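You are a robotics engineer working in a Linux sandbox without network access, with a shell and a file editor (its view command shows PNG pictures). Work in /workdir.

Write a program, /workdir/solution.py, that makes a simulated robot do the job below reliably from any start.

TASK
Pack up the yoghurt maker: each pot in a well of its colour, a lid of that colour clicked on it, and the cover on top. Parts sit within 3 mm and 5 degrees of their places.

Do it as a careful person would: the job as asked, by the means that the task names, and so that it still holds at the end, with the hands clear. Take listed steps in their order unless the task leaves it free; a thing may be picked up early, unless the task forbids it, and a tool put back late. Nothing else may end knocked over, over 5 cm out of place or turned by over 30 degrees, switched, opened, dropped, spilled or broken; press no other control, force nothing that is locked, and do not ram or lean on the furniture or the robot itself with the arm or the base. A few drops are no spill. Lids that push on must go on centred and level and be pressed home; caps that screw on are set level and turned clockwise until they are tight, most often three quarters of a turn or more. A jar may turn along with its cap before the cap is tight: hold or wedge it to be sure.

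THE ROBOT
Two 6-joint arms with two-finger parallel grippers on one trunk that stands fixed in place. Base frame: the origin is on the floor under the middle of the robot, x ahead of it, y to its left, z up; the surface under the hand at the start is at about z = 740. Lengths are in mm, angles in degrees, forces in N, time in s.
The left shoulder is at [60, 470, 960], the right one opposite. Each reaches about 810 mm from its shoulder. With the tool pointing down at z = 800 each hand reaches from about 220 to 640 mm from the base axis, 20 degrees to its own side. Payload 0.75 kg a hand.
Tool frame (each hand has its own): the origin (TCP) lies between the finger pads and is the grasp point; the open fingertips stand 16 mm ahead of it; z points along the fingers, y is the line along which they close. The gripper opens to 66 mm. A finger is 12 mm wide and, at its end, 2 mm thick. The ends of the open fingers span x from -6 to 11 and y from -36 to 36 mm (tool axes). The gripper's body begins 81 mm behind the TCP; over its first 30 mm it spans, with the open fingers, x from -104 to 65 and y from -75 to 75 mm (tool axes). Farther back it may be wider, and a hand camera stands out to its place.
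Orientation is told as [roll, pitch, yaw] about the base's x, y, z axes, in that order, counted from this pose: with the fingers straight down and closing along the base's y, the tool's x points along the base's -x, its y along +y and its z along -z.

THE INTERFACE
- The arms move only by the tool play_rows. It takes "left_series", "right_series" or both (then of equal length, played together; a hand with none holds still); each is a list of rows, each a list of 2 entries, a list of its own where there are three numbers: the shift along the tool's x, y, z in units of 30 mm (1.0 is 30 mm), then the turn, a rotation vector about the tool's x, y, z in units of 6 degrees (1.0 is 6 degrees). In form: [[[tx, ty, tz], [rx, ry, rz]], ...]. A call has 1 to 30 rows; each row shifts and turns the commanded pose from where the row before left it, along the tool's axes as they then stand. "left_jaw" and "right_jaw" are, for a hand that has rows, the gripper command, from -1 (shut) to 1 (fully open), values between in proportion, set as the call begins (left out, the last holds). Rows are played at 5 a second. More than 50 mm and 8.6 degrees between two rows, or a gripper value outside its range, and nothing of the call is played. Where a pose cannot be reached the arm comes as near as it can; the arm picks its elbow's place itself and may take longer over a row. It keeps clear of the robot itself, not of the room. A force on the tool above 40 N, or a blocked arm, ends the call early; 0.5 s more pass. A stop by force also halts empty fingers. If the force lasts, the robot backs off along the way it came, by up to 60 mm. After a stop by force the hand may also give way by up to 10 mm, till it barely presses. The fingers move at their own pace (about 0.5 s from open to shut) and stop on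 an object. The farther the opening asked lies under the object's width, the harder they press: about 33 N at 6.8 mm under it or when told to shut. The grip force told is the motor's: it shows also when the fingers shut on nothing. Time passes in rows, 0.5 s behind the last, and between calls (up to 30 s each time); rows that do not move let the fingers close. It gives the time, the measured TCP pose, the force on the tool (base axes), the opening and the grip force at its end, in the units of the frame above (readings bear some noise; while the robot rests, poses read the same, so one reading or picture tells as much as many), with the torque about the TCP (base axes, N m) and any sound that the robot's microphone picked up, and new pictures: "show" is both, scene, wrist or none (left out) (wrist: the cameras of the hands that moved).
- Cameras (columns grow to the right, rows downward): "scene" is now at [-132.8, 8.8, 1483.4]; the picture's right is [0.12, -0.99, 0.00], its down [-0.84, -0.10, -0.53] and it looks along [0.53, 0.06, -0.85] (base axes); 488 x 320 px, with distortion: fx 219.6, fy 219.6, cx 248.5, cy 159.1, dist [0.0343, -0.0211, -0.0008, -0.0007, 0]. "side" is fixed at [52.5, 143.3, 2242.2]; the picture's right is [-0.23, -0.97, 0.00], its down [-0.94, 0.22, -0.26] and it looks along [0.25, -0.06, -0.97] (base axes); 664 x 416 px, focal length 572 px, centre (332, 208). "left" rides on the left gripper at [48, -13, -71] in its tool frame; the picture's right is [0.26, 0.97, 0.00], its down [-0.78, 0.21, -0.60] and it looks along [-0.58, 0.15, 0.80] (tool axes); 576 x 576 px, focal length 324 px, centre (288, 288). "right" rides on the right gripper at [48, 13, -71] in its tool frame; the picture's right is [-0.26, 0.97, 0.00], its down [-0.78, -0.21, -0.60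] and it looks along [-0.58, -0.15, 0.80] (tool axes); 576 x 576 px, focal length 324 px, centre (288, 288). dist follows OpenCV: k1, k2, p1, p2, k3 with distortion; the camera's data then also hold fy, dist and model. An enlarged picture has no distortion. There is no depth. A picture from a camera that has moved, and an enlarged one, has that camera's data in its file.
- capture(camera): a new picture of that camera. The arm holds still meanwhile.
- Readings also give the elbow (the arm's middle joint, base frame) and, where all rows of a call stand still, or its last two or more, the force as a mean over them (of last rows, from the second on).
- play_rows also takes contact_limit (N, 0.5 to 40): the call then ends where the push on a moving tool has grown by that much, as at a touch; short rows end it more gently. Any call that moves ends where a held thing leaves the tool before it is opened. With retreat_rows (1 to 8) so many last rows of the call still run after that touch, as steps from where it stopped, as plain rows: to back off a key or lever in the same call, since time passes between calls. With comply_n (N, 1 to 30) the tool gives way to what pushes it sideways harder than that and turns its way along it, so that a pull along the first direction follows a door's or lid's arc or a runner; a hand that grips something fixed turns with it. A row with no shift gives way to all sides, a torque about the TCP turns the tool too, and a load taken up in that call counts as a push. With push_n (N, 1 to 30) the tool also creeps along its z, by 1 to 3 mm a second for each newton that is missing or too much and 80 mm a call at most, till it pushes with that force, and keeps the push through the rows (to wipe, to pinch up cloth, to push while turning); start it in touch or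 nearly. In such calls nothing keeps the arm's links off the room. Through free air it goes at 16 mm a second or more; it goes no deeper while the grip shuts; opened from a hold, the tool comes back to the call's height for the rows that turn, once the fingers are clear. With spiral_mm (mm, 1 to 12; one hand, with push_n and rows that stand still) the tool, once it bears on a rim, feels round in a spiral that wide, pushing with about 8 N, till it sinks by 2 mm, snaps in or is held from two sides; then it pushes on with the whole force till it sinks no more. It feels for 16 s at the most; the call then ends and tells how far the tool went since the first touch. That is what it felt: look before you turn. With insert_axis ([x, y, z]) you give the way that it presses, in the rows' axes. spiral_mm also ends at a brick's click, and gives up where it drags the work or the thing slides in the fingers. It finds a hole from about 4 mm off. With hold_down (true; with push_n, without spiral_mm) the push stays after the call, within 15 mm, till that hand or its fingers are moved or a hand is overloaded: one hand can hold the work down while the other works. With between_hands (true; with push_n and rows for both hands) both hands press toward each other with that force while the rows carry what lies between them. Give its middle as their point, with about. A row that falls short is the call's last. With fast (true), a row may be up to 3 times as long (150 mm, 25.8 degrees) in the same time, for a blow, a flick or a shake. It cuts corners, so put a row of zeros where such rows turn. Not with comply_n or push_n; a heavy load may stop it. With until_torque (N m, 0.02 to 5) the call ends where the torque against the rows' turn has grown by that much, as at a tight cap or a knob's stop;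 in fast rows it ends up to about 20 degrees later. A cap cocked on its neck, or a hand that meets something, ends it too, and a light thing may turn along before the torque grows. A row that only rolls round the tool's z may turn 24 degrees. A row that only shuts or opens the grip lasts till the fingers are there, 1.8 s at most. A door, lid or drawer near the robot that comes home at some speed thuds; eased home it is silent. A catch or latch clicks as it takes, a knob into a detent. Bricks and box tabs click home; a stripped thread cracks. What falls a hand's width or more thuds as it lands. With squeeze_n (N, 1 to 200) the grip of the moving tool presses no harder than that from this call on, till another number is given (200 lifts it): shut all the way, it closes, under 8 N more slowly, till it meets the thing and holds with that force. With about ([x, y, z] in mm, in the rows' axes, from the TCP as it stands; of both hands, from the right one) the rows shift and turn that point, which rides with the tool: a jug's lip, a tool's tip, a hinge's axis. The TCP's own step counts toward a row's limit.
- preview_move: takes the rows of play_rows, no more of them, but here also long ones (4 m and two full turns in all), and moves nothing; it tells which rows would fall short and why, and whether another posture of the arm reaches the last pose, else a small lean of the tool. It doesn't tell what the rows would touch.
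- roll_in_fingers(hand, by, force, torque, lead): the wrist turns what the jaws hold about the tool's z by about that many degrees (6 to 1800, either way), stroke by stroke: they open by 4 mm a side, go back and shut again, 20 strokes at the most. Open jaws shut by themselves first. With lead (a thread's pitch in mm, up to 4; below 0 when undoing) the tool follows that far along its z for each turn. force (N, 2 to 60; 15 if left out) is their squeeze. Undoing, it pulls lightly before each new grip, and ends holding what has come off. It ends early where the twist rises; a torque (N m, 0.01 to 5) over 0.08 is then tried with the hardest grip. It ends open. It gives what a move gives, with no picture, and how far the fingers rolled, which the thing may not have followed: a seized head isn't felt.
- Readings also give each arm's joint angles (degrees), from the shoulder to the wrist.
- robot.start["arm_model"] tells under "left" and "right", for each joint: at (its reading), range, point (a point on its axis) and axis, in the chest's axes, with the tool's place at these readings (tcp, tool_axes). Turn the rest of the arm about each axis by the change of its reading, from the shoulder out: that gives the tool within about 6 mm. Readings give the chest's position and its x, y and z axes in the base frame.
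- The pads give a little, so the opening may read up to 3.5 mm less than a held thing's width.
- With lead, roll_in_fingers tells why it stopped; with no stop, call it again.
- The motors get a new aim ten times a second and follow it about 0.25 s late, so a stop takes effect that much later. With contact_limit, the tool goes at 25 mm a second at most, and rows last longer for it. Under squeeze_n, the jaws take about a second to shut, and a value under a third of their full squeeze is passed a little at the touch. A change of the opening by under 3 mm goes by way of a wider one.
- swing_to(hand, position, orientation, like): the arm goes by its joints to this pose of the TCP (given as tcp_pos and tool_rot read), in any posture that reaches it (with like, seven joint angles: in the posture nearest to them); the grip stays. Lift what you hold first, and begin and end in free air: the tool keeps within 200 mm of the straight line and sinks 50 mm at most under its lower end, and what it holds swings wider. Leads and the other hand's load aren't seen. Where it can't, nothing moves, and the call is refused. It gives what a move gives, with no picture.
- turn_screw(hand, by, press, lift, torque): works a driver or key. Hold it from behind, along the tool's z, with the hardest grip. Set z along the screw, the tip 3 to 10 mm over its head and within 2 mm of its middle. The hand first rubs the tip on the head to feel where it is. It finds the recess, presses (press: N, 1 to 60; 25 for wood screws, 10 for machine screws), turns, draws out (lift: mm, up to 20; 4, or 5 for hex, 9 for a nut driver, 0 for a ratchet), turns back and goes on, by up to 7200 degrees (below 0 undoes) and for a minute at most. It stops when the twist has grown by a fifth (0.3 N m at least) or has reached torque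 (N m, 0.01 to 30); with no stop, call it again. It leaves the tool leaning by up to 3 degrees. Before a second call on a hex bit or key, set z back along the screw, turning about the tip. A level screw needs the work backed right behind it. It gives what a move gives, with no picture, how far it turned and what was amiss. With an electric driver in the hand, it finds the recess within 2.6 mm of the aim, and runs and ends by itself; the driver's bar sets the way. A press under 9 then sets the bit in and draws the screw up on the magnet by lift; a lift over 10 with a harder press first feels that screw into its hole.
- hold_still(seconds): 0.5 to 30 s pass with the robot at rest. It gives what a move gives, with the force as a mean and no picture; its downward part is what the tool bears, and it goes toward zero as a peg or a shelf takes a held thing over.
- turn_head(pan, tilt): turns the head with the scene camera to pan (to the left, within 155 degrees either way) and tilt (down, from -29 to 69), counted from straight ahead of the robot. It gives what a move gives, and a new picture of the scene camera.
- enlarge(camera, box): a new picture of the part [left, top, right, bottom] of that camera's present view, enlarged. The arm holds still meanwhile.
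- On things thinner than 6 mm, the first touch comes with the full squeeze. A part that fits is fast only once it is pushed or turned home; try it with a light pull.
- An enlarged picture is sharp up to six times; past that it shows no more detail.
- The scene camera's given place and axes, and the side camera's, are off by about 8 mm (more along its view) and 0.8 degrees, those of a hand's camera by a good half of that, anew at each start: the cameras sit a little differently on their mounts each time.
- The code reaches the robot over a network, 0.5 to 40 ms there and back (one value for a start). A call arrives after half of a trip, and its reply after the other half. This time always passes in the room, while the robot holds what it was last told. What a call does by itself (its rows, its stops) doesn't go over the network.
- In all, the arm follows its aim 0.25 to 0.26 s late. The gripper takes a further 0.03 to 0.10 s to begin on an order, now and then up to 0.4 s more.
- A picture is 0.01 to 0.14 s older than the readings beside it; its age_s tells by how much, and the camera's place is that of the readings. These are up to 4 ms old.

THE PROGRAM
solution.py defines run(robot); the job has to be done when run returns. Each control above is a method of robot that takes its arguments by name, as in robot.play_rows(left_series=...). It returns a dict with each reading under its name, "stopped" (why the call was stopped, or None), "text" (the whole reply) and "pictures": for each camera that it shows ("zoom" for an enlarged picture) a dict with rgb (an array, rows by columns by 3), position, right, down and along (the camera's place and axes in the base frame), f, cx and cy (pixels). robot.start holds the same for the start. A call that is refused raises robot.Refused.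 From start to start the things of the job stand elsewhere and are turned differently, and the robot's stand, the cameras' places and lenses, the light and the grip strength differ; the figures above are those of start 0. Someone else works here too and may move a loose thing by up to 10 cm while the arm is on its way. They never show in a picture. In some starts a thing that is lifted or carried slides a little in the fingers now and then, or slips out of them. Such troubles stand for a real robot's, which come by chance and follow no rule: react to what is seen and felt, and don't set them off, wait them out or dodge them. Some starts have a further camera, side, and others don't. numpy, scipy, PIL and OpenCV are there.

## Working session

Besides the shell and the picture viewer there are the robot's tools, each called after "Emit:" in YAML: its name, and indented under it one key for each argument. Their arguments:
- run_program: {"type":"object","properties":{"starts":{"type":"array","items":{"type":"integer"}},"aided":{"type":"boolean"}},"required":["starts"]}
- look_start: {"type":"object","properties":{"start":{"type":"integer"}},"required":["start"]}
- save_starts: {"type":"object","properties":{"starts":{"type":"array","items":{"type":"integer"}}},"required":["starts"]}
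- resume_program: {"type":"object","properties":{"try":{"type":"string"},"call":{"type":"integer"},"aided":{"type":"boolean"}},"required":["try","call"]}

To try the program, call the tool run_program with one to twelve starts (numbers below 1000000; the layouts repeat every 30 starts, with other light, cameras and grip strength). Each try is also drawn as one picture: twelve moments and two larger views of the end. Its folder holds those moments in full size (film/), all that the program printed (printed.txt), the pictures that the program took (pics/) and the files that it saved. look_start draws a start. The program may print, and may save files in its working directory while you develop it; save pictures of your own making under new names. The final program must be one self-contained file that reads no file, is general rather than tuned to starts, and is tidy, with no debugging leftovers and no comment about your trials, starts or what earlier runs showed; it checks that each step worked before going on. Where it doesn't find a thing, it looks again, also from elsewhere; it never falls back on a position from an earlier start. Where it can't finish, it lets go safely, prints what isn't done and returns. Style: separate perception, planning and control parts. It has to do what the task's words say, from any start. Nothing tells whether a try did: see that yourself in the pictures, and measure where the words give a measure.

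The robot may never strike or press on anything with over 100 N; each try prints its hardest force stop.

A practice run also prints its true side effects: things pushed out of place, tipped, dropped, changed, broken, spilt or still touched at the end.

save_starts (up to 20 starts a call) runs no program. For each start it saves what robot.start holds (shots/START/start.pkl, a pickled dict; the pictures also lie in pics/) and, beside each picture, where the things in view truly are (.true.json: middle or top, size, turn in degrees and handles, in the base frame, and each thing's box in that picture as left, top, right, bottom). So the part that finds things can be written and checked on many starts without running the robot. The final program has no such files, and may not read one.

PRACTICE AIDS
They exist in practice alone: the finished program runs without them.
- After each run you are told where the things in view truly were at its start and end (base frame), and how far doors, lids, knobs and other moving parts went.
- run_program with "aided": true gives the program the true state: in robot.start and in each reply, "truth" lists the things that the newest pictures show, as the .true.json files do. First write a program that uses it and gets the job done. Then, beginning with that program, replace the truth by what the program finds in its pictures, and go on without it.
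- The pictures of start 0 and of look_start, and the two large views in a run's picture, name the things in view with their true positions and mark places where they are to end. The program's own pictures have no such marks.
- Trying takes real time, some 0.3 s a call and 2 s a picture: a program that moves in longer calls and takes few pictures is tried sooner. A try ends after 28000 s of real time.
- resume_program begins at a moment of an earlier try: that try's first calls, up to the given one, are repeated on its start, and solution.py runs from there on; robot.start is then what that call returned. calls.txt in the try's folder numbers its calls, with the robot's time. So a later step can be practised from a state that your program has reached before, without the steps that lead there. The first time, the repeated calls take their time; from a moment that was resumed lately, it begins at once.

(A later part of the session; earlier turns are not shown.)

```bash
cd /workdir && cat src/c_world.py
```

```text
# ======================================================================================
# Perception: the map of the table
# ======================================================================================

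STOCK = {("cover", BLUE): 1, **{(kind, colour): 2 for kind in ("pot", "lid") for colour in (RED, YELLOW, BLUE)}}
SEAT_Z = {"pot": WELL_FLOOR_Z, "lid": WELL_FLOOR_Z + LID_SEAT_Z, "cover": DECK_Z}
PATCH_Z = {"pot": 35.0, "lid": 10.0, "cover": 75.0}  # the height of the middle of a part's colour
MOVED_BY = 130.0
NEAR = 380.0  # only from nearer than this does a part's size in the picture tell its height


@dataclass(eq=False)
class Thing:
    kind: str
    colour: int
    pose: np.ndarray
    doubt: float  # how far off the pose may be, in mm
    lost: bool = False
    held: bool = False
    packed: bool = False

    def __str__(self):
        return f"{COLOURS[self.colour]} {self.kind}" if self.kind in ("pot", "lid") else self.kind

    @property
    def solids(self):
        return [(self.pose, solid) for solid in SHAPES[self.kind].solids]

    @property
    def opaque(self):
        return self.solids[self.kind == "cover":]

    @property
    def points(self):
        return apply(self.pose, edge_points(self.kind))

    @property
    def middle(self):
        return apply(self.pose, SHAPES[self.kind].height / 2 * UP)

    @property
    def fallen(self):
        return tilt_of(self.pose) > 45

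    @property
    def clicked(self):
        return self.packed and self.kind == "lid"

    def lose(self):
        self.lost, self.held, self.packed = True, False, False


def edge_points(kind):
    return np.vstack([solid.edge_points() for solid in SHAPES[kind].solids])


def top_of(kind, pose):
    return apply(pose, SHAPES[kind].height * UP)


def tilt_of(pose):
    return angle_between(pose[:3, 2], UP)


def levelled(kind, pose):
    """The pose set upright, or squarely upside down, about the part's top."""
    axis = UP if pose[2, 2] > 0 else -UP
    return frame(turn_onto(pose[:3, 2], axis) @ pose[:3, :3], top_of(kind, pose) - SHAPES[kind].height * axis)


def resting(kind, rotation, place):
    """The pose of a part, turned this way, whose middle is above a place and whose lowest point is level with it."""
    pose = frame(rotation, place - rotation[:, 2] * SHAPES[kind].height / 2)
    return shifted(pose, (place[2] - apply(pose, edge_points(kind))[:, 2].min()) * UP)


def overturned(kind):
    """The change of pose that puts a part upside down and leaves its outline as it is."""
    return frame(rot(0, 180), SHAPES[kind].solids[0].top * UP)


def attitudes(kind):
    """The ways in which a fallen part may lie, apart from those that look alike."""
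    if kind == "cover":
        return [rot(2, yaw) @ rot(0, roll) @ rot(1, pitch) for yaw in range(0, 180, 15)
                for roll, pitch in ((0, 0), (-18, 0), (18, 0), (0, -15), (0, 15))]
    tilts = np.arange(0, 181 if kind == "pot" else 91, 18)
    return [rot(2, yaw) @ rot(1, tilt) for tilt in tilts
            for yaw in np.linspace(0, 360, 1 + int(19 * np.sin(np.radians(tilt))), endpoint=False)]


def squared(kind, pose):
    """A part's pose in the tool frame once the closing fingers have centred and squared it."""
    up, across = unit(pose[:3, 2] * [1, 0, 1]), np.array([0, 1, 0])
    return frame(np.c_[np.cross(across, up), across, up], top_of(kind, pose) * [1, 0, 1] - SHAPES[kind].height * up)


def sight_load(view, load, tool, grip):
    """Looks for a part in the fingers, where it may have slid or swung about their closing line."""
    kind, colour = load.kind, load.colour
    kept = fit(view, kind, colour, tool @ inverse(grip), [0.3, 2, 0.2, 3, 0.5, 3], 2.5)
    if kept.support > 0.65:
        return kept
    guesses = [swung(tool, rot(1, swing), GRIP_POINT) @ frame(position=slide * UP) @ inverse(grip)
               for swing in (0, -10, 10, -20, 20, -35, 35) for slide in (0, 8, 16, 24)]
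    moved = max((fit(view, kind, colour, tool @ squared(kind, inverse(tool) @ guess), [3, 5, 0.2, 5, 2, 5], 3)
                 for guess in shortlist(view, kind, colour, guesses, 12, 6)), key=lambda found: found.merit)
    return moved if moved.merit > kept.merit + 0.08 else kept


def right_way_round(view, lid, hidden):
    """A lid's outline is the same either way up, but its open side shows a bright rim round a shaded hollow."""
    eye = apply(inverse(lid), view.eye) - LID_HEIGHT / 2 * UP
    sees_top = eye[2] > 0
    rings = np.array([apply(lid, spokes(36) * (LID_RADIUS - inset) + LID_HEIGHT * sees_top * UP) for inset in (2.1, 6.2)])
    pixels = view.pixels(rings)
    shows = view.holds(pixels).all(0) & ~hidden(rings[0], view.eye) & ~hidden(rings[1], view.eye)
    if shows.sum() < 12 or abs(unit(eye)[2]) < 0.45 or norm(eye) > 300:
        return lid
    rim, within = np.log(sample(view.image, pixels).sum(-1) + 0.05)[:, shows]
    contrast = np.median(rim - within)
    return lid @ overturned("lid") if (contrast > 0.3 if sees_top else contrast < 0.1) else lid


def hider(solids):
    """Makes a test of which points these solids, each with its pose, hide from an eye."""
    solids = [(inverse(pose), solid) for pose, solid in solids]

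    def hidden(points, eye):
        result = np.zeros(len(points), bool)
        for to_local, solid in solids:
            result |= solid.hides(apply(to_local, points), apply(to_local, eye), 2.5)
        return result

    return hidden


def distance_to(solids, points):
    """The distance of each point from the nearest of these solids."""
    nearest = np.full(points.shape[:-1], 1e3)
    for pose, solid in solids:
        nearest = np.minimum(nearest, solid.distance(apply(inverse(pose), points)))
    return nearest


class World:
    """Where the things are."""

    def __init__(self):
        self.base, self.things, self.boards = None, [], []
        self.vacant = []  # kinds and places that a close look proved wrong; they are less readily believed again
        self.table = outline(grid(*WORK_AREA.T))

    def others(self, *without):
        return [thing for thing in [self.base, *self.things] if thing not in without]

    def solids(self, *without):
        return [solid for thing in self.others(*without) for solid in thing.solids]

    def ground(self, points):
        """Height of the table or board under each point."""
        on_board = distance_to(self.boards, points * [1, 1, 0] + (TABLE_Z + 1) * UP) < 0
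        return TABLE_Z + BOARD_SIZE[2] * on_board

    def relief(self, points, margin, without):
        """Height of the tallest thing that may be within a margin of each point."""
        heights = np.where(points[..., 0] < STAND_FRONT, STAND_TOP, TABLE_Z)
        bodies = [(thing.points, 1.5 * thing.doubt) for thing in self.others(without)]
        for body, slack in bodies + [(apply(pose, box.edge_points()), 0) for pose, box in self.boards]:
            heights = np.maximum(heights, body[:, 2].max() * (beyond(outline(body), points) < margin + slack))
        return heights

    def overhang(self, points):
        """How far points stick out over the known table's back and ends, where walls and the leaflet may be."""
        return beyond(self.table[self.table[:, 0] > -0.9], points)

    def mark_out_table(self):
        """The table is known to reach as far as the things that stand on it."""
        self.table = outline(np.vstack([apply(pose, solid.edge_points()) for pose, solid in self.solids() + self.boards]))

    def seat(self, kind, well=None):
        return self.base.pose @ frame(position=SEAT_Z[kind] * UP + (0 if well is None else WELLS[well]))

    def mouth(self, well):
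        """The seat for a lid, on the pot as it stands in its well."""
        seat = self.seat("lid", well)
        offset = (top_of("pot", self.packed("pot", well).pose) - seat[:3, 3]) * [1, 1, 0]
        return shifted(seat, unit(offset) * min(0.7 * norm(offset), WELL_RADIUS - POT_RADIUS))

    def sits(self, thing, well):
        """Whether a thing sits in its place in the base, as far as a look can tell."""
        offset = (inverse(self.seat(thing.kind, well)) @ thing.pose)[:3, 3]
        return not thing.lost and norm(offset[:2]) < 8 and abs(offset[2]) < 6 and tilt_of(thing.pose) < 6

    def packed(self, kind, well):
        """The thing that was packed in this place, if any."""
        seat = self.seat(kind, well)[:2, 3]
        return next((thing for thing in self.things
                     if thing.kind == kind and thing.packed and norm(thing.pose[:2, 3] - seat) < 20), None)

    def open_wells(self, kind):
        """The places that still lack a part of this kind; the cover's place is None."""
        return [well for well in ([None] if kind == "cover" else range(len(WELLS))) if not self.packed(kind, well)]

    def stage(self):
        """The kind of part whose turn it is; None once all are packed."""
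        return next((kind for kind in ("pot", "lid", "cover") if self.open_wells(kind)), None)

    def on_base(self, thing):
        return beyond(outline(self.base.points), thing.middle) < 0

    def rests(self, kind, poses, *without):
        """Whether a part at each of these poses would lie on something and in nothing."""
        solids = [solid for thing in self.others(*without) if not thing.lost for solid in thing.solids]
        points, middles = apply(poses, edge_points(kind)), apply(poses, SHAPES[kind].height / 2 * UP)
        above_ground = (points[..., 2] - self.ground(points)).min(-1)
        return ((distance_to(solids, middles) > (-35 if kind == "cover" else -5)) & (above_ground > -12)
                & (np.minimum(above_ground, distance_to(solids, points).min(-1)) < 14))

    def missing(self, kind, colour):
        known = sum((thing.kind, thing.colour) == (kind, colour) and not thing.lost for thing in self.things)
        return STOCK.get((kind, colour), 0) - known

    @property
    def lacking(self):
        """How many things are nowhere to be seen."""
        return self.base.lost + sum(self.missing(*sort) for sort in STOCK)

    def vacate(self, thing):
        """Takes a thing as lost because a close look missed it."""
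        self.vacant.append((thing.kind, thing.middle))
        thing.lose()

    def disproofs(self, thing):
        return sum(kind == thing.kind and norm(place - thing.middle) < 25 for kind, place in self.vacant)

    def place(self, thing, pose, doubt):
        """Notes where a thing is; what is in the base moves with it."""
        if thing is self.base:
            for content in self.things:
                if self.on_base(content) and not content.held:
                    content.pose = pose @ inverse(thing.pose) @ content.pose
        elif thing not in self.things:
            self.things.append(thing)
        thing.pose, thing.doubt, thing.lost = pose, doubt, False


class Mapper:
    """Keeps the map up to date from one view."""

    def __init__(self, world, view, doubt_per_mm, hand=()):
        self.world, self.view, self.doubt_per_mm, self.hand = world, view, doubt_per_mm, hand
        self.confirmed = []

    def update(self, *wanted):
        """Checks the wanted and the loose things that are in view, then seeks the missing; gives those seen."""
        for thing in sorted(self.world.others(), key=lambda thing: thing.lost):
            in_view = self.view.holds(self.view.pixels(thing.middle), -150 * (thing.kind == "base"))
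            if not in_view or thing.held or not (thing in wanted or (self.plain(thing.middle) and not thing.packed)):
                continue
            if thing.lost and thing.kind != "base":
                self.accept(copy(thing), self.sight(thing, 25))
            else:
                self.check(thing, thing in wanted)
        while self.discover() and self.world.lacking:
            pass
        for kind, colour in STOCK:
            if self.world.missing(kind, colour):
                self.seek_fallen(kind, colour)
        return self.confirmed

    def doubt(self, pose):
        return self.doubt_per_mm * norm(pose[:3, 3] - self.view.eye)

    def near(self, pose):
        return bool(norm(pose[:3, 3] - self.view.eye) < NEAR)

    def plain(self, point):
        """Whether the line of sight is steep enough to tell how far off a point is."""
        return unit(self.view.eye - point)[2] > 0.4

    def hider(self, thing, *without):
        others = [other for other in self.world.others(thing, *without) if not other.lost]
        return hider([*self.hand, *(solid for other in others for solid in other.opaque
                                    if (thing.kind, other.kind) != ("cover", "base"))])

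    def standing(self, kind, colour, pixel, yaw=0):
        """A part that stands on the table where its colour shows at a pixel."""
        foot = self.view.at_height(pixel, TABLE_Z + BOARD_SIZE[2] / 2 + PATCH_Z[kind]) - PATCH_Z[kind] * UP
        return Thing(kind, colour, frame(rot(2, yaw), foot), 0)

    def overlaps(self, thing, other):
        """Whether the middle of either thing shows within the other's outline."""
        eye = self.view.eye
        return any(hider(a.opaque)(2 * b.middle[None] - eye, eye)[0] for a, b in ((thing, other), (other, thing)))

    def sight(self, thing, reach, *without):
        """Looks for a thing within reach of where it is thought to be; takes it as level unless it plainly is not."""
        view, kind, guess, hidden = self.view, thing.kind, thing.pose, self.hider(thing, *without)
        if reach:
            top, was = top_of(kind, align(view, kind, thing.colour, guess, reach, hidden)), top_of(kind, guess)
            guess = shifted(guess, view.at_height(view.pixels(top), was[2]) - was)
        lean, turn = {"base": (0.1, 1), "cover": (3, 8)}.get(kind, (8, 1))
        whole = view.holds(view.pixels(top_of(kind, guess) + 25 * spokes(4))).all()
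        rise = 5 if self.near(guess) and whole else 0.5
        if kind == "base" or (kind == "cover" and thing.packed):
            return fit(view, kind, thing.colour, levelled(kind, guess), [0.1, 0.1, turn, 10, 10, 0.5], 4, hidden)
        free = fit(view, kind, thing.colour, guess, [lean, lean, turn, 10, 10, rise], 4, hidden)
        slant = min(tilt_of(free.pose), 180 - tilt_of(free.pose))
        if free.support < 0.3 or slant > 15:
            return free
        level = fit(view, kind, thing.colour, levelled(kind, free.pose), [0.1, 0.1, turn, 5, 5, rise], 2, hidden)
        leeway = 0.1 if kind == "cover" else 0.03
        return level if slant < 3 or level.support > free.support - leeway else free

    def mistaken(self, thing, sighting):
        """Whether a standing pot or lid explains a sighting better, as the ends of these parts look much alike."""
        seen = Thing(thing.kind, thing.colour, sighting.pose, 0)
        rivals = {"lid": ["pot"], "pot": ["lid", "pot"] if seen.fallen else ["lid"]}.get(thing.kind, [])
        for kind in rivals * (not thing.packed):
            rival = self.standing(kind, thing.colour, self.view.pixels(seen.middle))
            second = self.sight(rival, 45, thing)
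            rival.pose = second.pose
            needed = 0.65 if kind == "pot" else max(sighting.support + 0.12, 0.65)
            LOG("    rival", str(thing), sighting[2:], kind, second[2:], tilt_of(rival.pose), self.overlaps(seen, rival))
            if (second.shown > 0.2 and second.support > needed and tilt_of(rival.pose) < 15
                    and self.overlaps(seen, rival) and self.world.rests(kind, rival.pose, thing)):
                return True
        return False

    def enter(self, thing, pose, doubt):
        self.world.place(thing, right_way_round(self.view, pose, self.hider(thing)) if thing.kind == "lid" else pose, doubt)

    def check(self, thing, wanted):
        """Confirms a thing where it is thought to be, or takes it as lost if it plainly is not there."""
        least_shown = 0.08 if thing.kind == "base" else 0.35
        for reach in [0] if thing.packed else [2 * (self.doubt(thing.pose) + thing.doubt) + 4, 25]:
            sighting = self.sight(thing, reach)
            seen = sighting.shown > least_shown and sighting.support > 0.5
            exposed = sighting.shown > 2 * least_shown
            if seen or not (wanted or exposed):
                break
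        suspect = thing.fallen or any(self.world.missing(kind, thing.colour) for kind in ("pot", "lid"))
        if suspect and self.mistaken(thing, sighting):
            thing.lose()
        elif seen:
            self.confirm(thing, sighting, wanted)
        elif exposed and sighting.support < 0.25 and not self.veiled(thing):
            if self.near(thing.pose):
                self.world.vacate(thing)
            thing.lose()

    def confirm(self, thing, sighting, wanted):
        self.confirmed.append(thing)
        doubt = self.doubt(thing.pose) / sighting.shown ** 0.5
        moved = norm(top_of(thing.kind, sighting.pose) - top_of(thing.kind, thing.pose))
        better = wanted or thing.lost or moved > 2 * (doubt + thing.doubt) + 2 or doubt < 1.5 * thing.doubt
        if better and not thing.clicked:
            self.enter(thing, sighting.pose, doubt)

    def veiled(self, thing):
        """Whether a thing is seen through the cover."""
        covers = [other.solids[0] for other in self.world.others(thing) if other.kind == "cover"]
        return hider(covers)(top_of(thing.kind, thing.pose)[None], self.view.eye)[0]

    def patches(self, colour):
        """The middle pixels and areas of the patches of a colour that no known thing explains."""
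        view, base = self.view, self.world.base
        bodies = [apply(pose, solid.edge_points()) for thing in self.world.things
                  if thing.colour == colour and not thing.lost for pose, solid in thing.opaque]
        bodies += [apply(base.pose, well + Cylinder(RING_RADIUS, DECK_Z, RING_Z).edge_points())
                   for well, ring in zip(WELLS, WELL_COLOURS) if ring == colour]
        strange = np.ones(view.size[::-1], np.uint8)
        for body in bodies:
            points = apply(inverse(view.pose), body)
            if points[:, 2].min() > 0:
                cv2.fillConvexPoly(strange, cv2.convexHull(np.int32(np.clip(view.project(points), -9999, 9999))), 0)
        strange = cv2.erode(strange, np.ones((7, 7))) * (view.maps[colour] > 0.5)
        _, _, sizes, middles = cv2.connectedComponentsWithStats(strange)
        for pixel, size in zip(middles[1:], sizes[1:, cv2.CC_STAT_AREA]):
            place = view.at_height(pixel, TABLE_Z + 40)
            area = size * (apply(inverse(view.pose), place)[2] / view.focal) ** 2
            if 350 < area < 30000 and self.plain(place) and beyond(self.world.table, place) < MOVED_BY:
                yield pixel, area

    def identity(self, found):
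        """Which thing a find may be: a lost one, a new one, or one that stood close by; or None."""
        alike = sorted((thing for thing in self.world.things if (thing.kind, thing.colour) == (found.kind, found.colour)),
                       key=lambda thing: norm(thing.middle - found.middle))
        if self.world.missing(found.kind, found.colour):
            return next((thing for thing in alike if thing.lost), found)
        return next((thing for thing in alike if not (thing.held or thing.packed or thing in self.confirmed)
                     and norm(thing.middle - found.middle) < MOVED_BY), None)

    def accept(self, found, sighting):
        """Enters a find in the map if it is credible."""
        found.pose = sighting.pose
        thing = self.identity(found)
        kin = [other for other in self.world.others(thing) if other.colour == found.colour and not (other.lost or other.packed)]
        if not thing or any(self.overlaps(found, other) and norm(found.middle - other.middle) < 60 for other in kin):
            return False
        unexpected = found.kind == "cover" or not (thing.lost or thing is found)
        disproofs = self.world.disproofs(found)
        if (sighting.shown < 0.4 or sighting.support < min(0.6 + 0.12 * (unexpected + disproofs), 0.85)
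                or (disproofs and not self.near(found.pose))
                or not self.world.rests(found.kind, found.pose) or self.mistaken(found, sighting)):
            return False
        self.enter(thing, found.pose, self.doubt(found.pose))
        thing.packed = thing.kind == "pot" and any(self.world.sits(thing, well) and WELL_COLOURS[well] == thing.colour
                                                   for well in self.world.open_wells("pot"))
        self.confirmed.append(thing)
        return True

    def discover(self):
        """Explains strange patches by upright things that are missing or were moved there; tells whether it did."""
        view, candidates = self.view, []
        for colour in (RED, YELLOW, BLUE):
            for pixel, area in self.patches(colour):
                for kind in PATCH_Z if area < 3000 else ("pot", "lid"):
                    for yaw in range(0, 180, 20 if kind == "cover" else 180):
                        found = self.standing(kind, colour, pixel, yaw)
                        if self.identity(found):
                            candidates.append((self.sight(found, 40), found))
        count = len(self.confirmed)
        for sighting, found in sorted(candidates, key=lambda candidate: -candidate[0].merit):
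            found.pose = sighting.pose
            if sighting.support > 0.4 and self.identity(found):
                if not self.near(found.pose):
                    foot, top = found.pose[:3, 3], top_of(found.kind, found.pose)
                    rest = self.world.ground(foot) if tilt_of(found.pose) < 5 else TABLE_Z + 5
                    found.pose = shifted(found.pose, view.at_height(view.pixels(top), top[2] + rest - foot[2]) - top)
                self.accept(found, self.sight(found, 0))
        return len(self.confirmed) > count

    def seek_fallen(self, kind, colour):
        """Tries a missing part, from close by, in the base's open seats and in every attitude."""
        view, world = self.view, self.world
        found = Thing(kind, colour, np.eye(4), 0)
        hidden, rotations = self.hider(found), np.array(attitudes(kind))
        middle = SHAPES[kind].height - (HANDLE_SIZE[2] if kind == "cover" else SHAPES[kind].height) / 2
        seats = [shifted(world.seat(kind, well), 4 * UP) for well in world.open_wells(kind)]
        guesses = shortlist(view, kind, colour, filter(self.near, seats), 10, 2, hidden)
        for pixel, _ in sorted(self.patches(colour), key=lambda patch: -patch[1])[:3]:
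            poses = np.vstack([frame(rotations, view.at_height(pixel, TABLE_Z + z) - middle * rotations[..., 2])
                               for z in range(10, 150, 18)])
            if self.near(poses[-1]):
                guesses += shortlist(view, kind, colour, poses[world.rests(kind, poses)], 16, 6, hidden)
        spread = [12, 12, 8 if kind == "cover" else 1, 10, 10, 10]
        sightings = [fit(view, kind, colour, guess, spread, 5, hidden) for guess in guesses]
        if kind == "pot":
            sightings += [fit(view, kind, colour, sighting.pose @ overturned(kind), spread, 3, hidden)
                          for sighting in sightings if sighting.support > 0.5]
        for sighting in sorted(sightings, key=lambda sighting: -sighting.merit):
            end_on = abs(unit(inverse(sighting.pose)[:3, 3] - SHAPES[kind].height / 2 * UP)[2])
            if (tilt_of(sighting.pose) > 15 and (end_on < 0.3 or sighting.shown < 0.55)) or self.accept(found, sighting):
                break


# ======================================================================================
# Perception: calibration of the joints' offsets and the cameras' mounts
# ======================================================================================

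BASE_SPREAD = np.array([0.03, 0.03, 3, 20, 20, 0.3])
JOINT_SPREAD = np.array([1.0, 0.7, 0.7, 1.5, 1.5, 3.0])
HAND_MOUNT_SPREAD = np.array([0.4, 0.4, 0.4, 4, 4, 6])
SCENE_MOUNT_SPREAD = np.array([0.7, 0.7, 0.7, 7, 7, 12])
MODEL_NOISE = np.array([0.05, 0.05, 0.05, 0.2, 0.2, 0.2])


class Fix:
    """A sighting kept in the camera's own frame, so that it can be held against any calibration."""

    def __init__(self, view, sighting):
        self.pose = inverse(view.pose) @ sighting.pose
        spread = inverse(sighting.weight + 1e-6 * np.eye(6)) + np.diag(MODEL_NOISE ** 2)
        self.whiten = np.linalg.cholesky(inverse(spread)).T

    def misfit(self, camera, pose):
        return self.whiten @ pose_to_twist(inverse(camera @ self.pose) @ pose)


def solve(misfits, spread):
    """The most likely unknowns, given their spread about zero and the misfits that they leave."""
    return spread * least_squares(lambda x: np.r_[misfits(x * spread), x], np.zeros(len(spread)),
                                  loss="soft_l1", f_scale=3.0, ftol=1e-5).x


def calibrate_arms(fingers, shots, base):
    """Gives the base's pose, and each arm's joint offsets and camera mount.

    For each arm, fingers holds a fix of its fingers, and shots pairs of joint readings and a fix of the base.
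    """

    def unpack(x):
        return base @ twist_to_pose(x[:6]), {arm: (own[:6], arm.told_mount @ twist_to_pose(own[6:]))
                                             for arm, own in zip(shots, x[6:].reshape(-1, 12))}

    def misfits(x):
        true_base, arms = unpack(x)
        found = []
        for arm, (offsets, mount) in arms.items():
            found += [fingers[arm].misfit(mount, np.eye(4))] if arm in fingers else []
            found += [fix.misfit(arm.kinematics.forward(reading + offsets) @ mount, true_base) for reading, fix in shots[arm]]
        return np.concatenate(found)

    return unpack(solve(misfits, np.r_[BASE_SPREAD, np.tile(np.r_[JOINT_SPREAD, HAND_MOUNT_SPREAD], len(shots))]))


def calibrate_scene(camera, fix, base):
    """The correction of the scene camera's pose that puts its fix on the base's known pose."""
    return twist_to_pose(solve(lambda x: fix.misfit(camera @ twist_to_pose(x), base), SCENE_MOUNT_SPREAD))
```

```bash
cd /workdir && cat src/a_geometry.py src/b_shapes.py
```

```text
"""Packs up the yoghurt maker: pots into wells of their colour, lids clicked on, cover on top.

Parts: geometry, perception, calibration, planning, control, and the job that ties them together.
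Lengths are in mm. Poses are 4x4 matrices. Joint angles and planning angles are in degrees.
"""
from collections import namedtuple
from copy import copy
from dataclasses import dataclass
from itertools import islice

import cv2
import numpy as np
from scipy.ndimage import gaussian_filter1d
from scipy.optimize import least_squares, lsq_linear
from scipy.sparse import csr_matrix
from scipy.sparse.csgraph import dijkstra
from scipy.spatial import ConvexHull, KDTree
from scipy.spatial.transform import Rotation

# ======================================================================================
# Geometry
# ======================================================================================

UP = np.array([0.0, 0.0, 1.0])
FINGERS_DOWN = np.diag([-1.0, 1.0, -1.0])


def rot(axis, degrees):
    """Rotation matrix, or a stack of them, about axis 0, 1 or 2."""
    angle = np.radians(np.asarray(degrees, float))
    i, j = (axis + 1) % 3, (axis + 2) % 3
    matrix = np.zeros(angle.shape + (3, 3))
    matrix[..., axis, axis] = 1
    matrix[..., i, i] = matrix[..., j, j] = np.cos(angle)
    matrix[..., j, i] = np.sin(angle)
    matrix[..., i, j] = -np.sin(angle)
    return matrix


def frame(rotation=np.eye(3), position=(0, 0, 0)):
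    rotation, position = np.asarray(rotation, float), np.asarray(position, float)
    pose = np.zeros(np.broadcast_shapes(rotation.shape[:-2], position.shape[:-1]) + (4, 4))
    pose[..., :3, :3] = rotation
    pose[..., :3, 3] = position
    pose[..., 3, 3] = 1
    return pose


def inverse(pose):
    return np.linalg.inv(pose)


def apply(pose, points):
    """Points (n x 3) carried by a pose or by a stack of poses."""
    points = np.asarray(points, float)
    shift = pose[..., :3, 3] if points.ndim == 1 else pose[..., None, :3, 3]
    return points @ np.swapaxes(pose[..., :3, :3], -1, -2) + shift


def shifted(pose, shift):
    return frame(pose[..., :3, :3], pose[..., :3, 3] + shift)


def swung(pose, rotation, point):
    """The pose turned about one of its own points."""
    return pose @ frame(rotation, point - rotation @ point)


def twist_to_pose(twist):
    """A twist is a rotation vector in degrees followed by a shift."""
    return frame(cv2.Rodrigues(np.radians(twist[:3]))[0], twist[3:])


def pose_to_twist(pose):
    return np.r_[Rotation.from_matrix(pose[:3, :3]).as_rotvec(degrees=True), pose[:3, 3]]


def norm(vectors):
    return np.linalg.norm(vectors, axis=-1)


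def unit(vectors):
    return vectors / (norm(vectors)[..., None] + 1e-12)


def angle_between(a, b):
    return float(np.degrees(np.arccos(np.clip(unit(a) @ unit(b), -1, 1))))


def turn_onto(a, b):
    """The least rotation that takes direction a to direction b."""
    return cv2.Rodrigues(unit(np.cross(a, b)) * np.radians(angle_between(a, b)))[0]


def heading_of(vector):
    return np.degrees(np.arctan2(vector[..., 1], vector[..., 0]))


def grid(*axes):
    return np.stack(np.meshgrid(*axes, indexing="ij"), axis=-1).reshape(-1, len(axes)).astype(float)


def spokes(count):
    angle = np.linspace(0, 2 * np.pi, count, endpoint=False)
    return np.c_[np.cos(angle), np.sin(angle), np.zeros(count)]


def outline(points):
    """The sides of the points' convex outline on the table, each as its outward normal and offset."""
    return ConvexHull(points[:, :2]).equations


def beyond(sides, points):
    """How far each point lies outside an outline; negative inside."""
    return (points[..., :2] @ sides[:, :2].T + sides[:, 2]).max(-1)


def resampled(path, stations, at):
    """A path given at stations, read off at other values."""
    return np.stack([np.interp(at, stations, column) for column in np.transpose(path)], axis=-1)


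class Kinematics:
    """Closed-form kinematics of one arm, with its dimensions taken from the robot's own model."""

    def __init__(self, start, side):
        model = start["arm_model"][side]
        point = np.array(model["point"])
        upper_arm = point[3] - point[1]
        self.sign = np.sign(model["axis"][0][2])
        self.shoulder = point[1] + np.round(start["chest position"])
        self.upper = norm(upper_arm)
        self.fore = norm(point[5] - point[3])
        self.hand = norm(model["tcp"] - point[5])
        ahead = upper_arm @ rot(2, self.sign * model["at"][0])[:, 0]
        self.crank = np.degrees(np.arctan2(ahead, upper_arm[2])) - model["at"][1]
        self.limits = np.delete(np.array(model["range"]), 2, axis=0)

    def forward(self, q):
        q = np.moveaxis(np.asarray(q, float), -1, 0)
        waist = rot(2, self.sign * q[0])
        forearm = waist @ rot(1, q[1] + q[2])
        tool = forearm @ rot(2, self.sign * q[3]) @ rot(1, q[4]) @ rot(2, self.sign * q[5])
        elbow = self.shoulder + (waist @ rot(1, q[1] + self.crank))[..., 2] * self.upper
        return frame(tool, elbow + forearm[..., 2] * self.fore + tool[..., 2] * self.hand)

    def wrist(self, pose):
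        """The wrist's centre, counted from the shoulder."""
        return pose[..., :3, 3] - pose[..., :3, 2] * self.hand - self.shoulder

    def inverse(self, pose):
        wrist = self.wrist(pose)
        cosine = (norm(wrist) ** 2 - self.upper ** 2 - self.fore ** 2) / (2 * self.upper * self.fore)
        bend = np.arccos(np.clip(cosine, -1, 1))
        lean = (np.arctan2(norm(wrist[..., :2]), wrist[..., 2])
                - np.arctan2(self.fore * np.sin(bend), self.upper + self.fore * np.cos(bend)))
        waist, lean, bend = heading_of(wrist), np.degrees(lean), np.degrees(bend)
        rest = np.swapaxes(rot(2, waist) @ rot(1, lean + bend), -1, -2) @ pose[..., :3, :3]
        return np.stack([self.sign * waist, lean - self.crank, bend + self.crank,
                         self.sign * heading_of(rest[..., 2]),
                         np.degrees(np.arccos(np.clip(rest[..., 2, 2], -1, 1))),
                         self.sign * heading_of(rest[..., 2, :] * [-1, 1, 1])], axis=-1)

    def bearing(self, point):
        return heading_of(np.asarray(point)[..., :2] - self.shoulder[:2])


# ======================================================================================
# Shapes. Each part's frame stands in the middle of its underside, z up.
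# ======================================================================================

COLOURS = ("red", "yellow", "blue")
RED, YELLOW, BLUE, WHITE, DARK = range(5)
TABLE_Z = 740.0
STAND_FRONT, STAND_TOP = 198.0, 850.0  # the robot's own stand, with a margin

POT_RADIUS, POT_HEIGHT, POT_SHOULDER = 27.0, 69.0, 60.0
NECK_RADIUS, MOUTH_RADIUS, NECK_CHAMFER = 24.2, 20.5, 1.2
LID_RADIUS, LID_HEIGHT, LID_ROUNDING = 28.5, 14.5, 0.8
LID_SEAT_Z = 60.5
BASE_SIZE = np.array([244.0, 186.0, 54.0])
DECK_Z, RING_Z, WELL_FLOOR_Z, SLEEVE_Z = 45.7, 47.3, 21.5, 20.0
RING_RADIUS, WELL_RADIUS = 33.0, 28.45
WELLS = np.array([[70.0, 39, 0], [0, 39, 0], [-70, 39, 0], [70, -39, 0], [0, -39, 0], [-70, -39, 0]])
WELL_COLOURS = (YELLOW, RED, BLUE, BLUE, YELLOW, RED)
COVER_SIZE = np.array([234.0, 176.0, 64.2])
HANDLE_SIZE, HANDLE_ROUNDING = np.array([49.7, 13.8, 19.8]), 2.9
GRAZING = 0.15  # a face that is turned less than this toward the eye shows no colour of its own
BOARD_SIZE = np.array([290.0, 290.0, 8.0])
OPEN_GAP, FINGERTIP_Z = 66.0, 16.08
GRIP_POINT = np.array([2.5, 0, 8])  # the middle of the pads, in the tool frame


class Cylinder(namedtuple("Cylinder", "radius bottom top")):
    def distance(self, points):
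        return distance_outside(np.stack([norm(points[..., :2]) - self.radius,
                                          np.maximum(self.bottom - points[..., 2], points[..., 2] - self.top)], -1))

    def hides(self, points, eye, margin):
        ray = points - eye
        rise = np.where(abs(ray[:, 2]) < 1e-6, 1e-6, ray[:, 2])
        enter, leave = np.sort([(self.bottom - margin - eye[2]) / rise, (self.top + margin - eye[2]) / rise], axis=0)
        enter, leave = np.maximum(enter, 0), np.minimum(leave, 1)
        nearest = np.clip(-(ray[:, :2] @ eye[:2]) / ((ray[:, :2] ** 2).sum(1) + 1e-9), enter, leave)
        return (enter < leave) & (norm(eye[:2] + ray[:, :2] * nearest[:, None]) < self.radius + margin)

    def edge_points(self):
        return np.vstack([spokes(16) * self.radius + z * UP for z in (self.bottom, self.top)])


class Box(namedtuple("Box", "low high")):
    @classmethod
    def standing(cls, size, z=0.0):
        return cls(size * [-0.5, -0.5, 0] + z * UP, size * [0.5, 0.5, 1] + z * UP)

    def distance(self, points):
        return distance_outside(np.maximum(self.low - points, points - self.high))

    def hides(self, points, eye, margin):
        ray = points - eye
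        ray = np.where(abs(ray) < 1e-6, 1e-6, ray)
        enter, leave = np.sort([(self.low - margin - eye) / ray, (self.high + margin - eye) / ray], axis=0)
        return np.maximum(enter.max(1), 0) < np.minimum(leave.min(1), 1)

    def edge_points(self):
        points = grid(*np.linspace(self.low, self.high, 9).T)
        return points[((points == self.low) | (points == self.high)).sum(1) > 1]


def distance_outside(excess):
    return norm(np.maximum(excess, 0)) + np.minimum(excess.max(-1), 0)


def finger_section(gap, back):
    """Lowest and highest corner of a finger's cross-section, this far back from its tip."""
    taper = min(back, 60)
    return (np.array([-1.3 - 0.343 * taper, gap / 2, FINGERTIP_Z - back]),
            np.array([7.9 + 0.171 * taper, gap / 2 + 2.8 + 0.522 * taper, FINGERTIP_Z - back]))


def hand_points(gap):
    """Points on the fingers, the gripper's body and its camera, in the tool frame."""
    sections = (finger_section(gap, back) for back in (0, 6, 12, 19, 27, 38, 55, 75))
    finger = np.vstack([grid(np.linspace(low[0], high[0], 3), [low[1], high[1]], [low[2]]) for low, high in sections])
    body = [grid([-30, 0, 30], np.linspace(-75, 75, 7), [-81]), grid([-104, -80, -55], [-40, -20, 0, 20, 40], [-81]),
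            grid([-104, 65], [-32, 0, 32], [-81, -115]), grid([40, 62], [-25, 0, 25], [-66]),
            grid([-45, 45], [-40, 0, 40], [-150, -200])]
    return np.vstack([finger, finger * [1, -1, 1], *body])


def finger_boxes(gap):
    boxes = []
    for front, back in ((0, 12), (12, 27), (27, 50), (50, 95)):
        low, high = finger_section(gap, back)
        high[2] = FINGERTIP_Z - front
        boxes += [Box(low, high), Box(np.array([low[0], -high[1], low[2]]), np.array([high[0], -low[1], high[2]]))]
    return boxes


# Points on edges between one of a part's colours and something else: where each lies, the way the
# edge runs, the way that leads out of the colour, the colour, and how far the edge is trusted.
Marks = namedtuple("Marks", "point along out colour trust")


def join(many):
    return Marks(*(np.concatenate(field) for field in zip(*many)))


def choose(marks, which):
    return Marks(*(field[which] for field in marks))


def reverse(marks):
    return marks._replace(out=-marks.out)


def line_marks(points, along, out, colour):
    ones = np.ones((len(points), 1))
    return Marks(points, ones * along, ones * out, np.full(len(points), colour), ones[:, 0])


def circle_marks(radius, z, colour, count=72):
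    radial = spokes(count)
    return line_marks(radial * radius + z * UP, np.cross(UP, radial), radial, colour)


def outline_marks(profile, eye, colour):
    """Outline of a convex turned solid; the profile lists (radius, z) from the bottom up."""
    profile = np.array(profile, float)
    step = np.diff(profile, axis=0)
    normals = np.vstack([[0, -1], unit(step[:, ::-1] * [1, -1]), [0, 1]])
    found = []
    for k, (radius, z) in enumerate(profile):
        ring = circle_marks(radius, z, colour)
        below, above = (ring.out * n[0] + n[1] * UP for n in normals[k:k + 2])
        sight = eye - ring.point
        on_outline = ((below * sight).sum(1) > 0) != ((above * sight).sum(1) > 0)
        found.append(choose(ring._replace(out=below + above), on_outline))
        if k < len(step) and step[k, 0] == 0 and norm(eye[:2]) > radius:
            heights = np.arange(z + 1, z + step[k, 1], 2.5)[:, None]
            for side in (-1, 1):
                out = rot(2, heading_of(eye) + side * np.degrees(np.arccos(radius / norm(eye[:2]))))[:, 0]
                found.append(line_marks(out * radius + heights * UP, UP, out, colour))
    return join(found)


def radius_at(z, eye, points):
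    """How far from the axis the lines of sight through these points cross the height z."""
    drop = points[:, 2:] - eye[2]
    return norm((eye + (points - eye) * (z - eye[2]) / np.where(abs(drop) < 1e-6, 1e-6, drop))[:, :2])


def hole_marks(radius, bottom, top, eye, colour):
    """Outline of what shows through a round hole."""
    rims = [(circle_marks(radius, z, colour), other) for z, other in ((top, bottom), (bottom, top))]
    return join([choose(rim, radius_at(other, eye, rim.point) < radius - 0.3) for rim, other in rims])


def pot_marks(eye, colour):
    """The glossy wall mirrors its surroundings near its outline, so the neck's edges count for more."""
    body = outline_marks([(POT_RADIUS - 1.5, 0), (POT_RADIUS, 1.5), (POT_RADIUS, POT_SHOULDER)], eye, colour)
    body = choose(body, ~Cylinder(NECK_RADIUS, POT_SHOULDER + 1, POT_HEIGHT - 1).hides(body.point, eye, 1))
    neck = outline_marks([(NECK_RADIUS, POT_SHOULDER), (NECK_RADIUS, POT_HEIGHT - NECK_CHAMFER),
                          (NECK_RADIUS - NECK_CHAMFER, POT_HEIGHT)], eye, colour)
    neck = choose(neck, (radius_at(POT_SHOULDER, eye, neck.point) < POT_RADIUS - 1) & (eye[2] > POT_HEIGHT))
    mouth = hole_marks(MOUTH_RADIUS, POT_SHOULDER, POT_HEIGHT, eye, WHITE)
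    mouth = choose(mouth, unit(eye - mouth.point)[:, 2] > 0.2)
    wall_trust = 0.03 if len(mouth.point) > 20 else 0.3
    body = body._replace(trust=np.where(body.point[:, 2] < POT_SHOULDER, wall_trust, 1.0))
    return join([body, reverse(neck), reverse(mouth)])


def lid_marks(eye, colour):
    arc = np.radians([0, 30, 60, 90])
    corner = np.c_[LID_RADIUS - LID_ROUNDING * (1 - np.cos(arc)), LID_HEIGHT - LID_ROUNDING * (1 - np.sin(arc))]
    return outline_marks([(LID_RADIUS, 0), *corner], eye, colour)


def base_marks(eye, _):
    found = []
    for well, colour in zip(WELLS, WELL_COLOURS):
        ring = join([outline_marks([(RING_RADIUS, DECK_Z), (RING_RADIUS, RING_Z)], eye - well, colour),
                     reverse(hole_marks(WELL_RADIUS, SLEEVE_Z, RING_Z, eye - well, colour))])
        found.append(ring._replace(point=ring.point + well))
    return join(found)


def cover_marks(eye, colour):
    """Outline of the cover's handle, a box with rounded edges, less the faces that only mirror their surroundings."""
    middle = (COVER_SIZE[2] + HANDLE_SIZE[2] / 2) * UP
    half, axes, found = HANDLE_SIZE / 2 - HANDLE_ROUNDING, np.eye(3), []
    for k in range(3):
        run = np.linspace(-half[k], half[k], int(half[k]) + 6)[:, None] * axes[k]
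        for a, b in ((s * axes[k - 1], t * axes[k - 2]) for s in (-1, 1) for t in (-1, 1)):
            core = middle + (a + b) * half
            hidden, shown = sorted((a, b), key=lambda face: unit(eye - middle) @ face)
            least, most = (unit(eye - middle - face * HANDLE_SIZE / 2) @ face for face in (hidden, shown))
            if least < GRAZING < most:
                out = unit(np.cross(axes[k], eye - core))
                out = out * np.sign(out @ hidden)
                marks = line_marks(core + run + out * HANDLE_ROUNDING, axes[k], out, colour)
                found.append(marks._replace(trust=marks.trust * np.clip(min(most - GRAZING, GRAZING - least) / 0.2, 0.1, 1)))
    return join(found)


def finger_marks(_, colour):
    """The outline of the open fingers as the hand's camera sees it, in the tool frame."""
    half, back, found = OPEN_GAP / 2, np.linspace(2, 32, 30)[:, None], []
    for mirror in ([1, 1, 1], [1, -1, 1]):
        for start, along, run, out in (([7.91, half + 2.8], [0.171, 0.522, -1], back, [0, 1, 1]),
                                       ([-1.26, half - 0.22], [-0.343, 0.09, -1], back, [-1, -1, 0]),
                                       ([0.5, half], [1, 0, 0], back[::2] / 6, [0, -1, 1])):
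            points = np.r_[start, FINGERTIP_Z] + run * along
            found.append(line_marks(points * mirror, np.multiply(along, mirror), np.multiply(out, mirror), colour))
    return join(found)


Shape = namedtuple("Shape", "marks height solids")
SHAPES = {
    "pot": Shape(pot_marks, POT_HEIGHT,
                 [Cylinder(POT_RADIUS, 0, POT_SHOULDER), Cylinder(NECK_RADIUS, POT_SHOULDER, POT_HEIGHT)]),
    "lid": Shape(lid_marks, LID_HEIGHT, [Cylinder(LID_RADIUS, 0, LID_HEIGHT)]),
    "base": Shape(base_marks, RING_Z, [Box.standing(BASE_SIZE)]),
    "cover": Shape(cover_marks, COVER_SIZE[2] + HANDLE_SIZE[2],
                   [Box.standing(COVER_SIZE), Box.standing(HANDLE_SIZE, COVER_SIZE[2])]),
    "fingers": Shape(finger_marks, 0, []),
}
```

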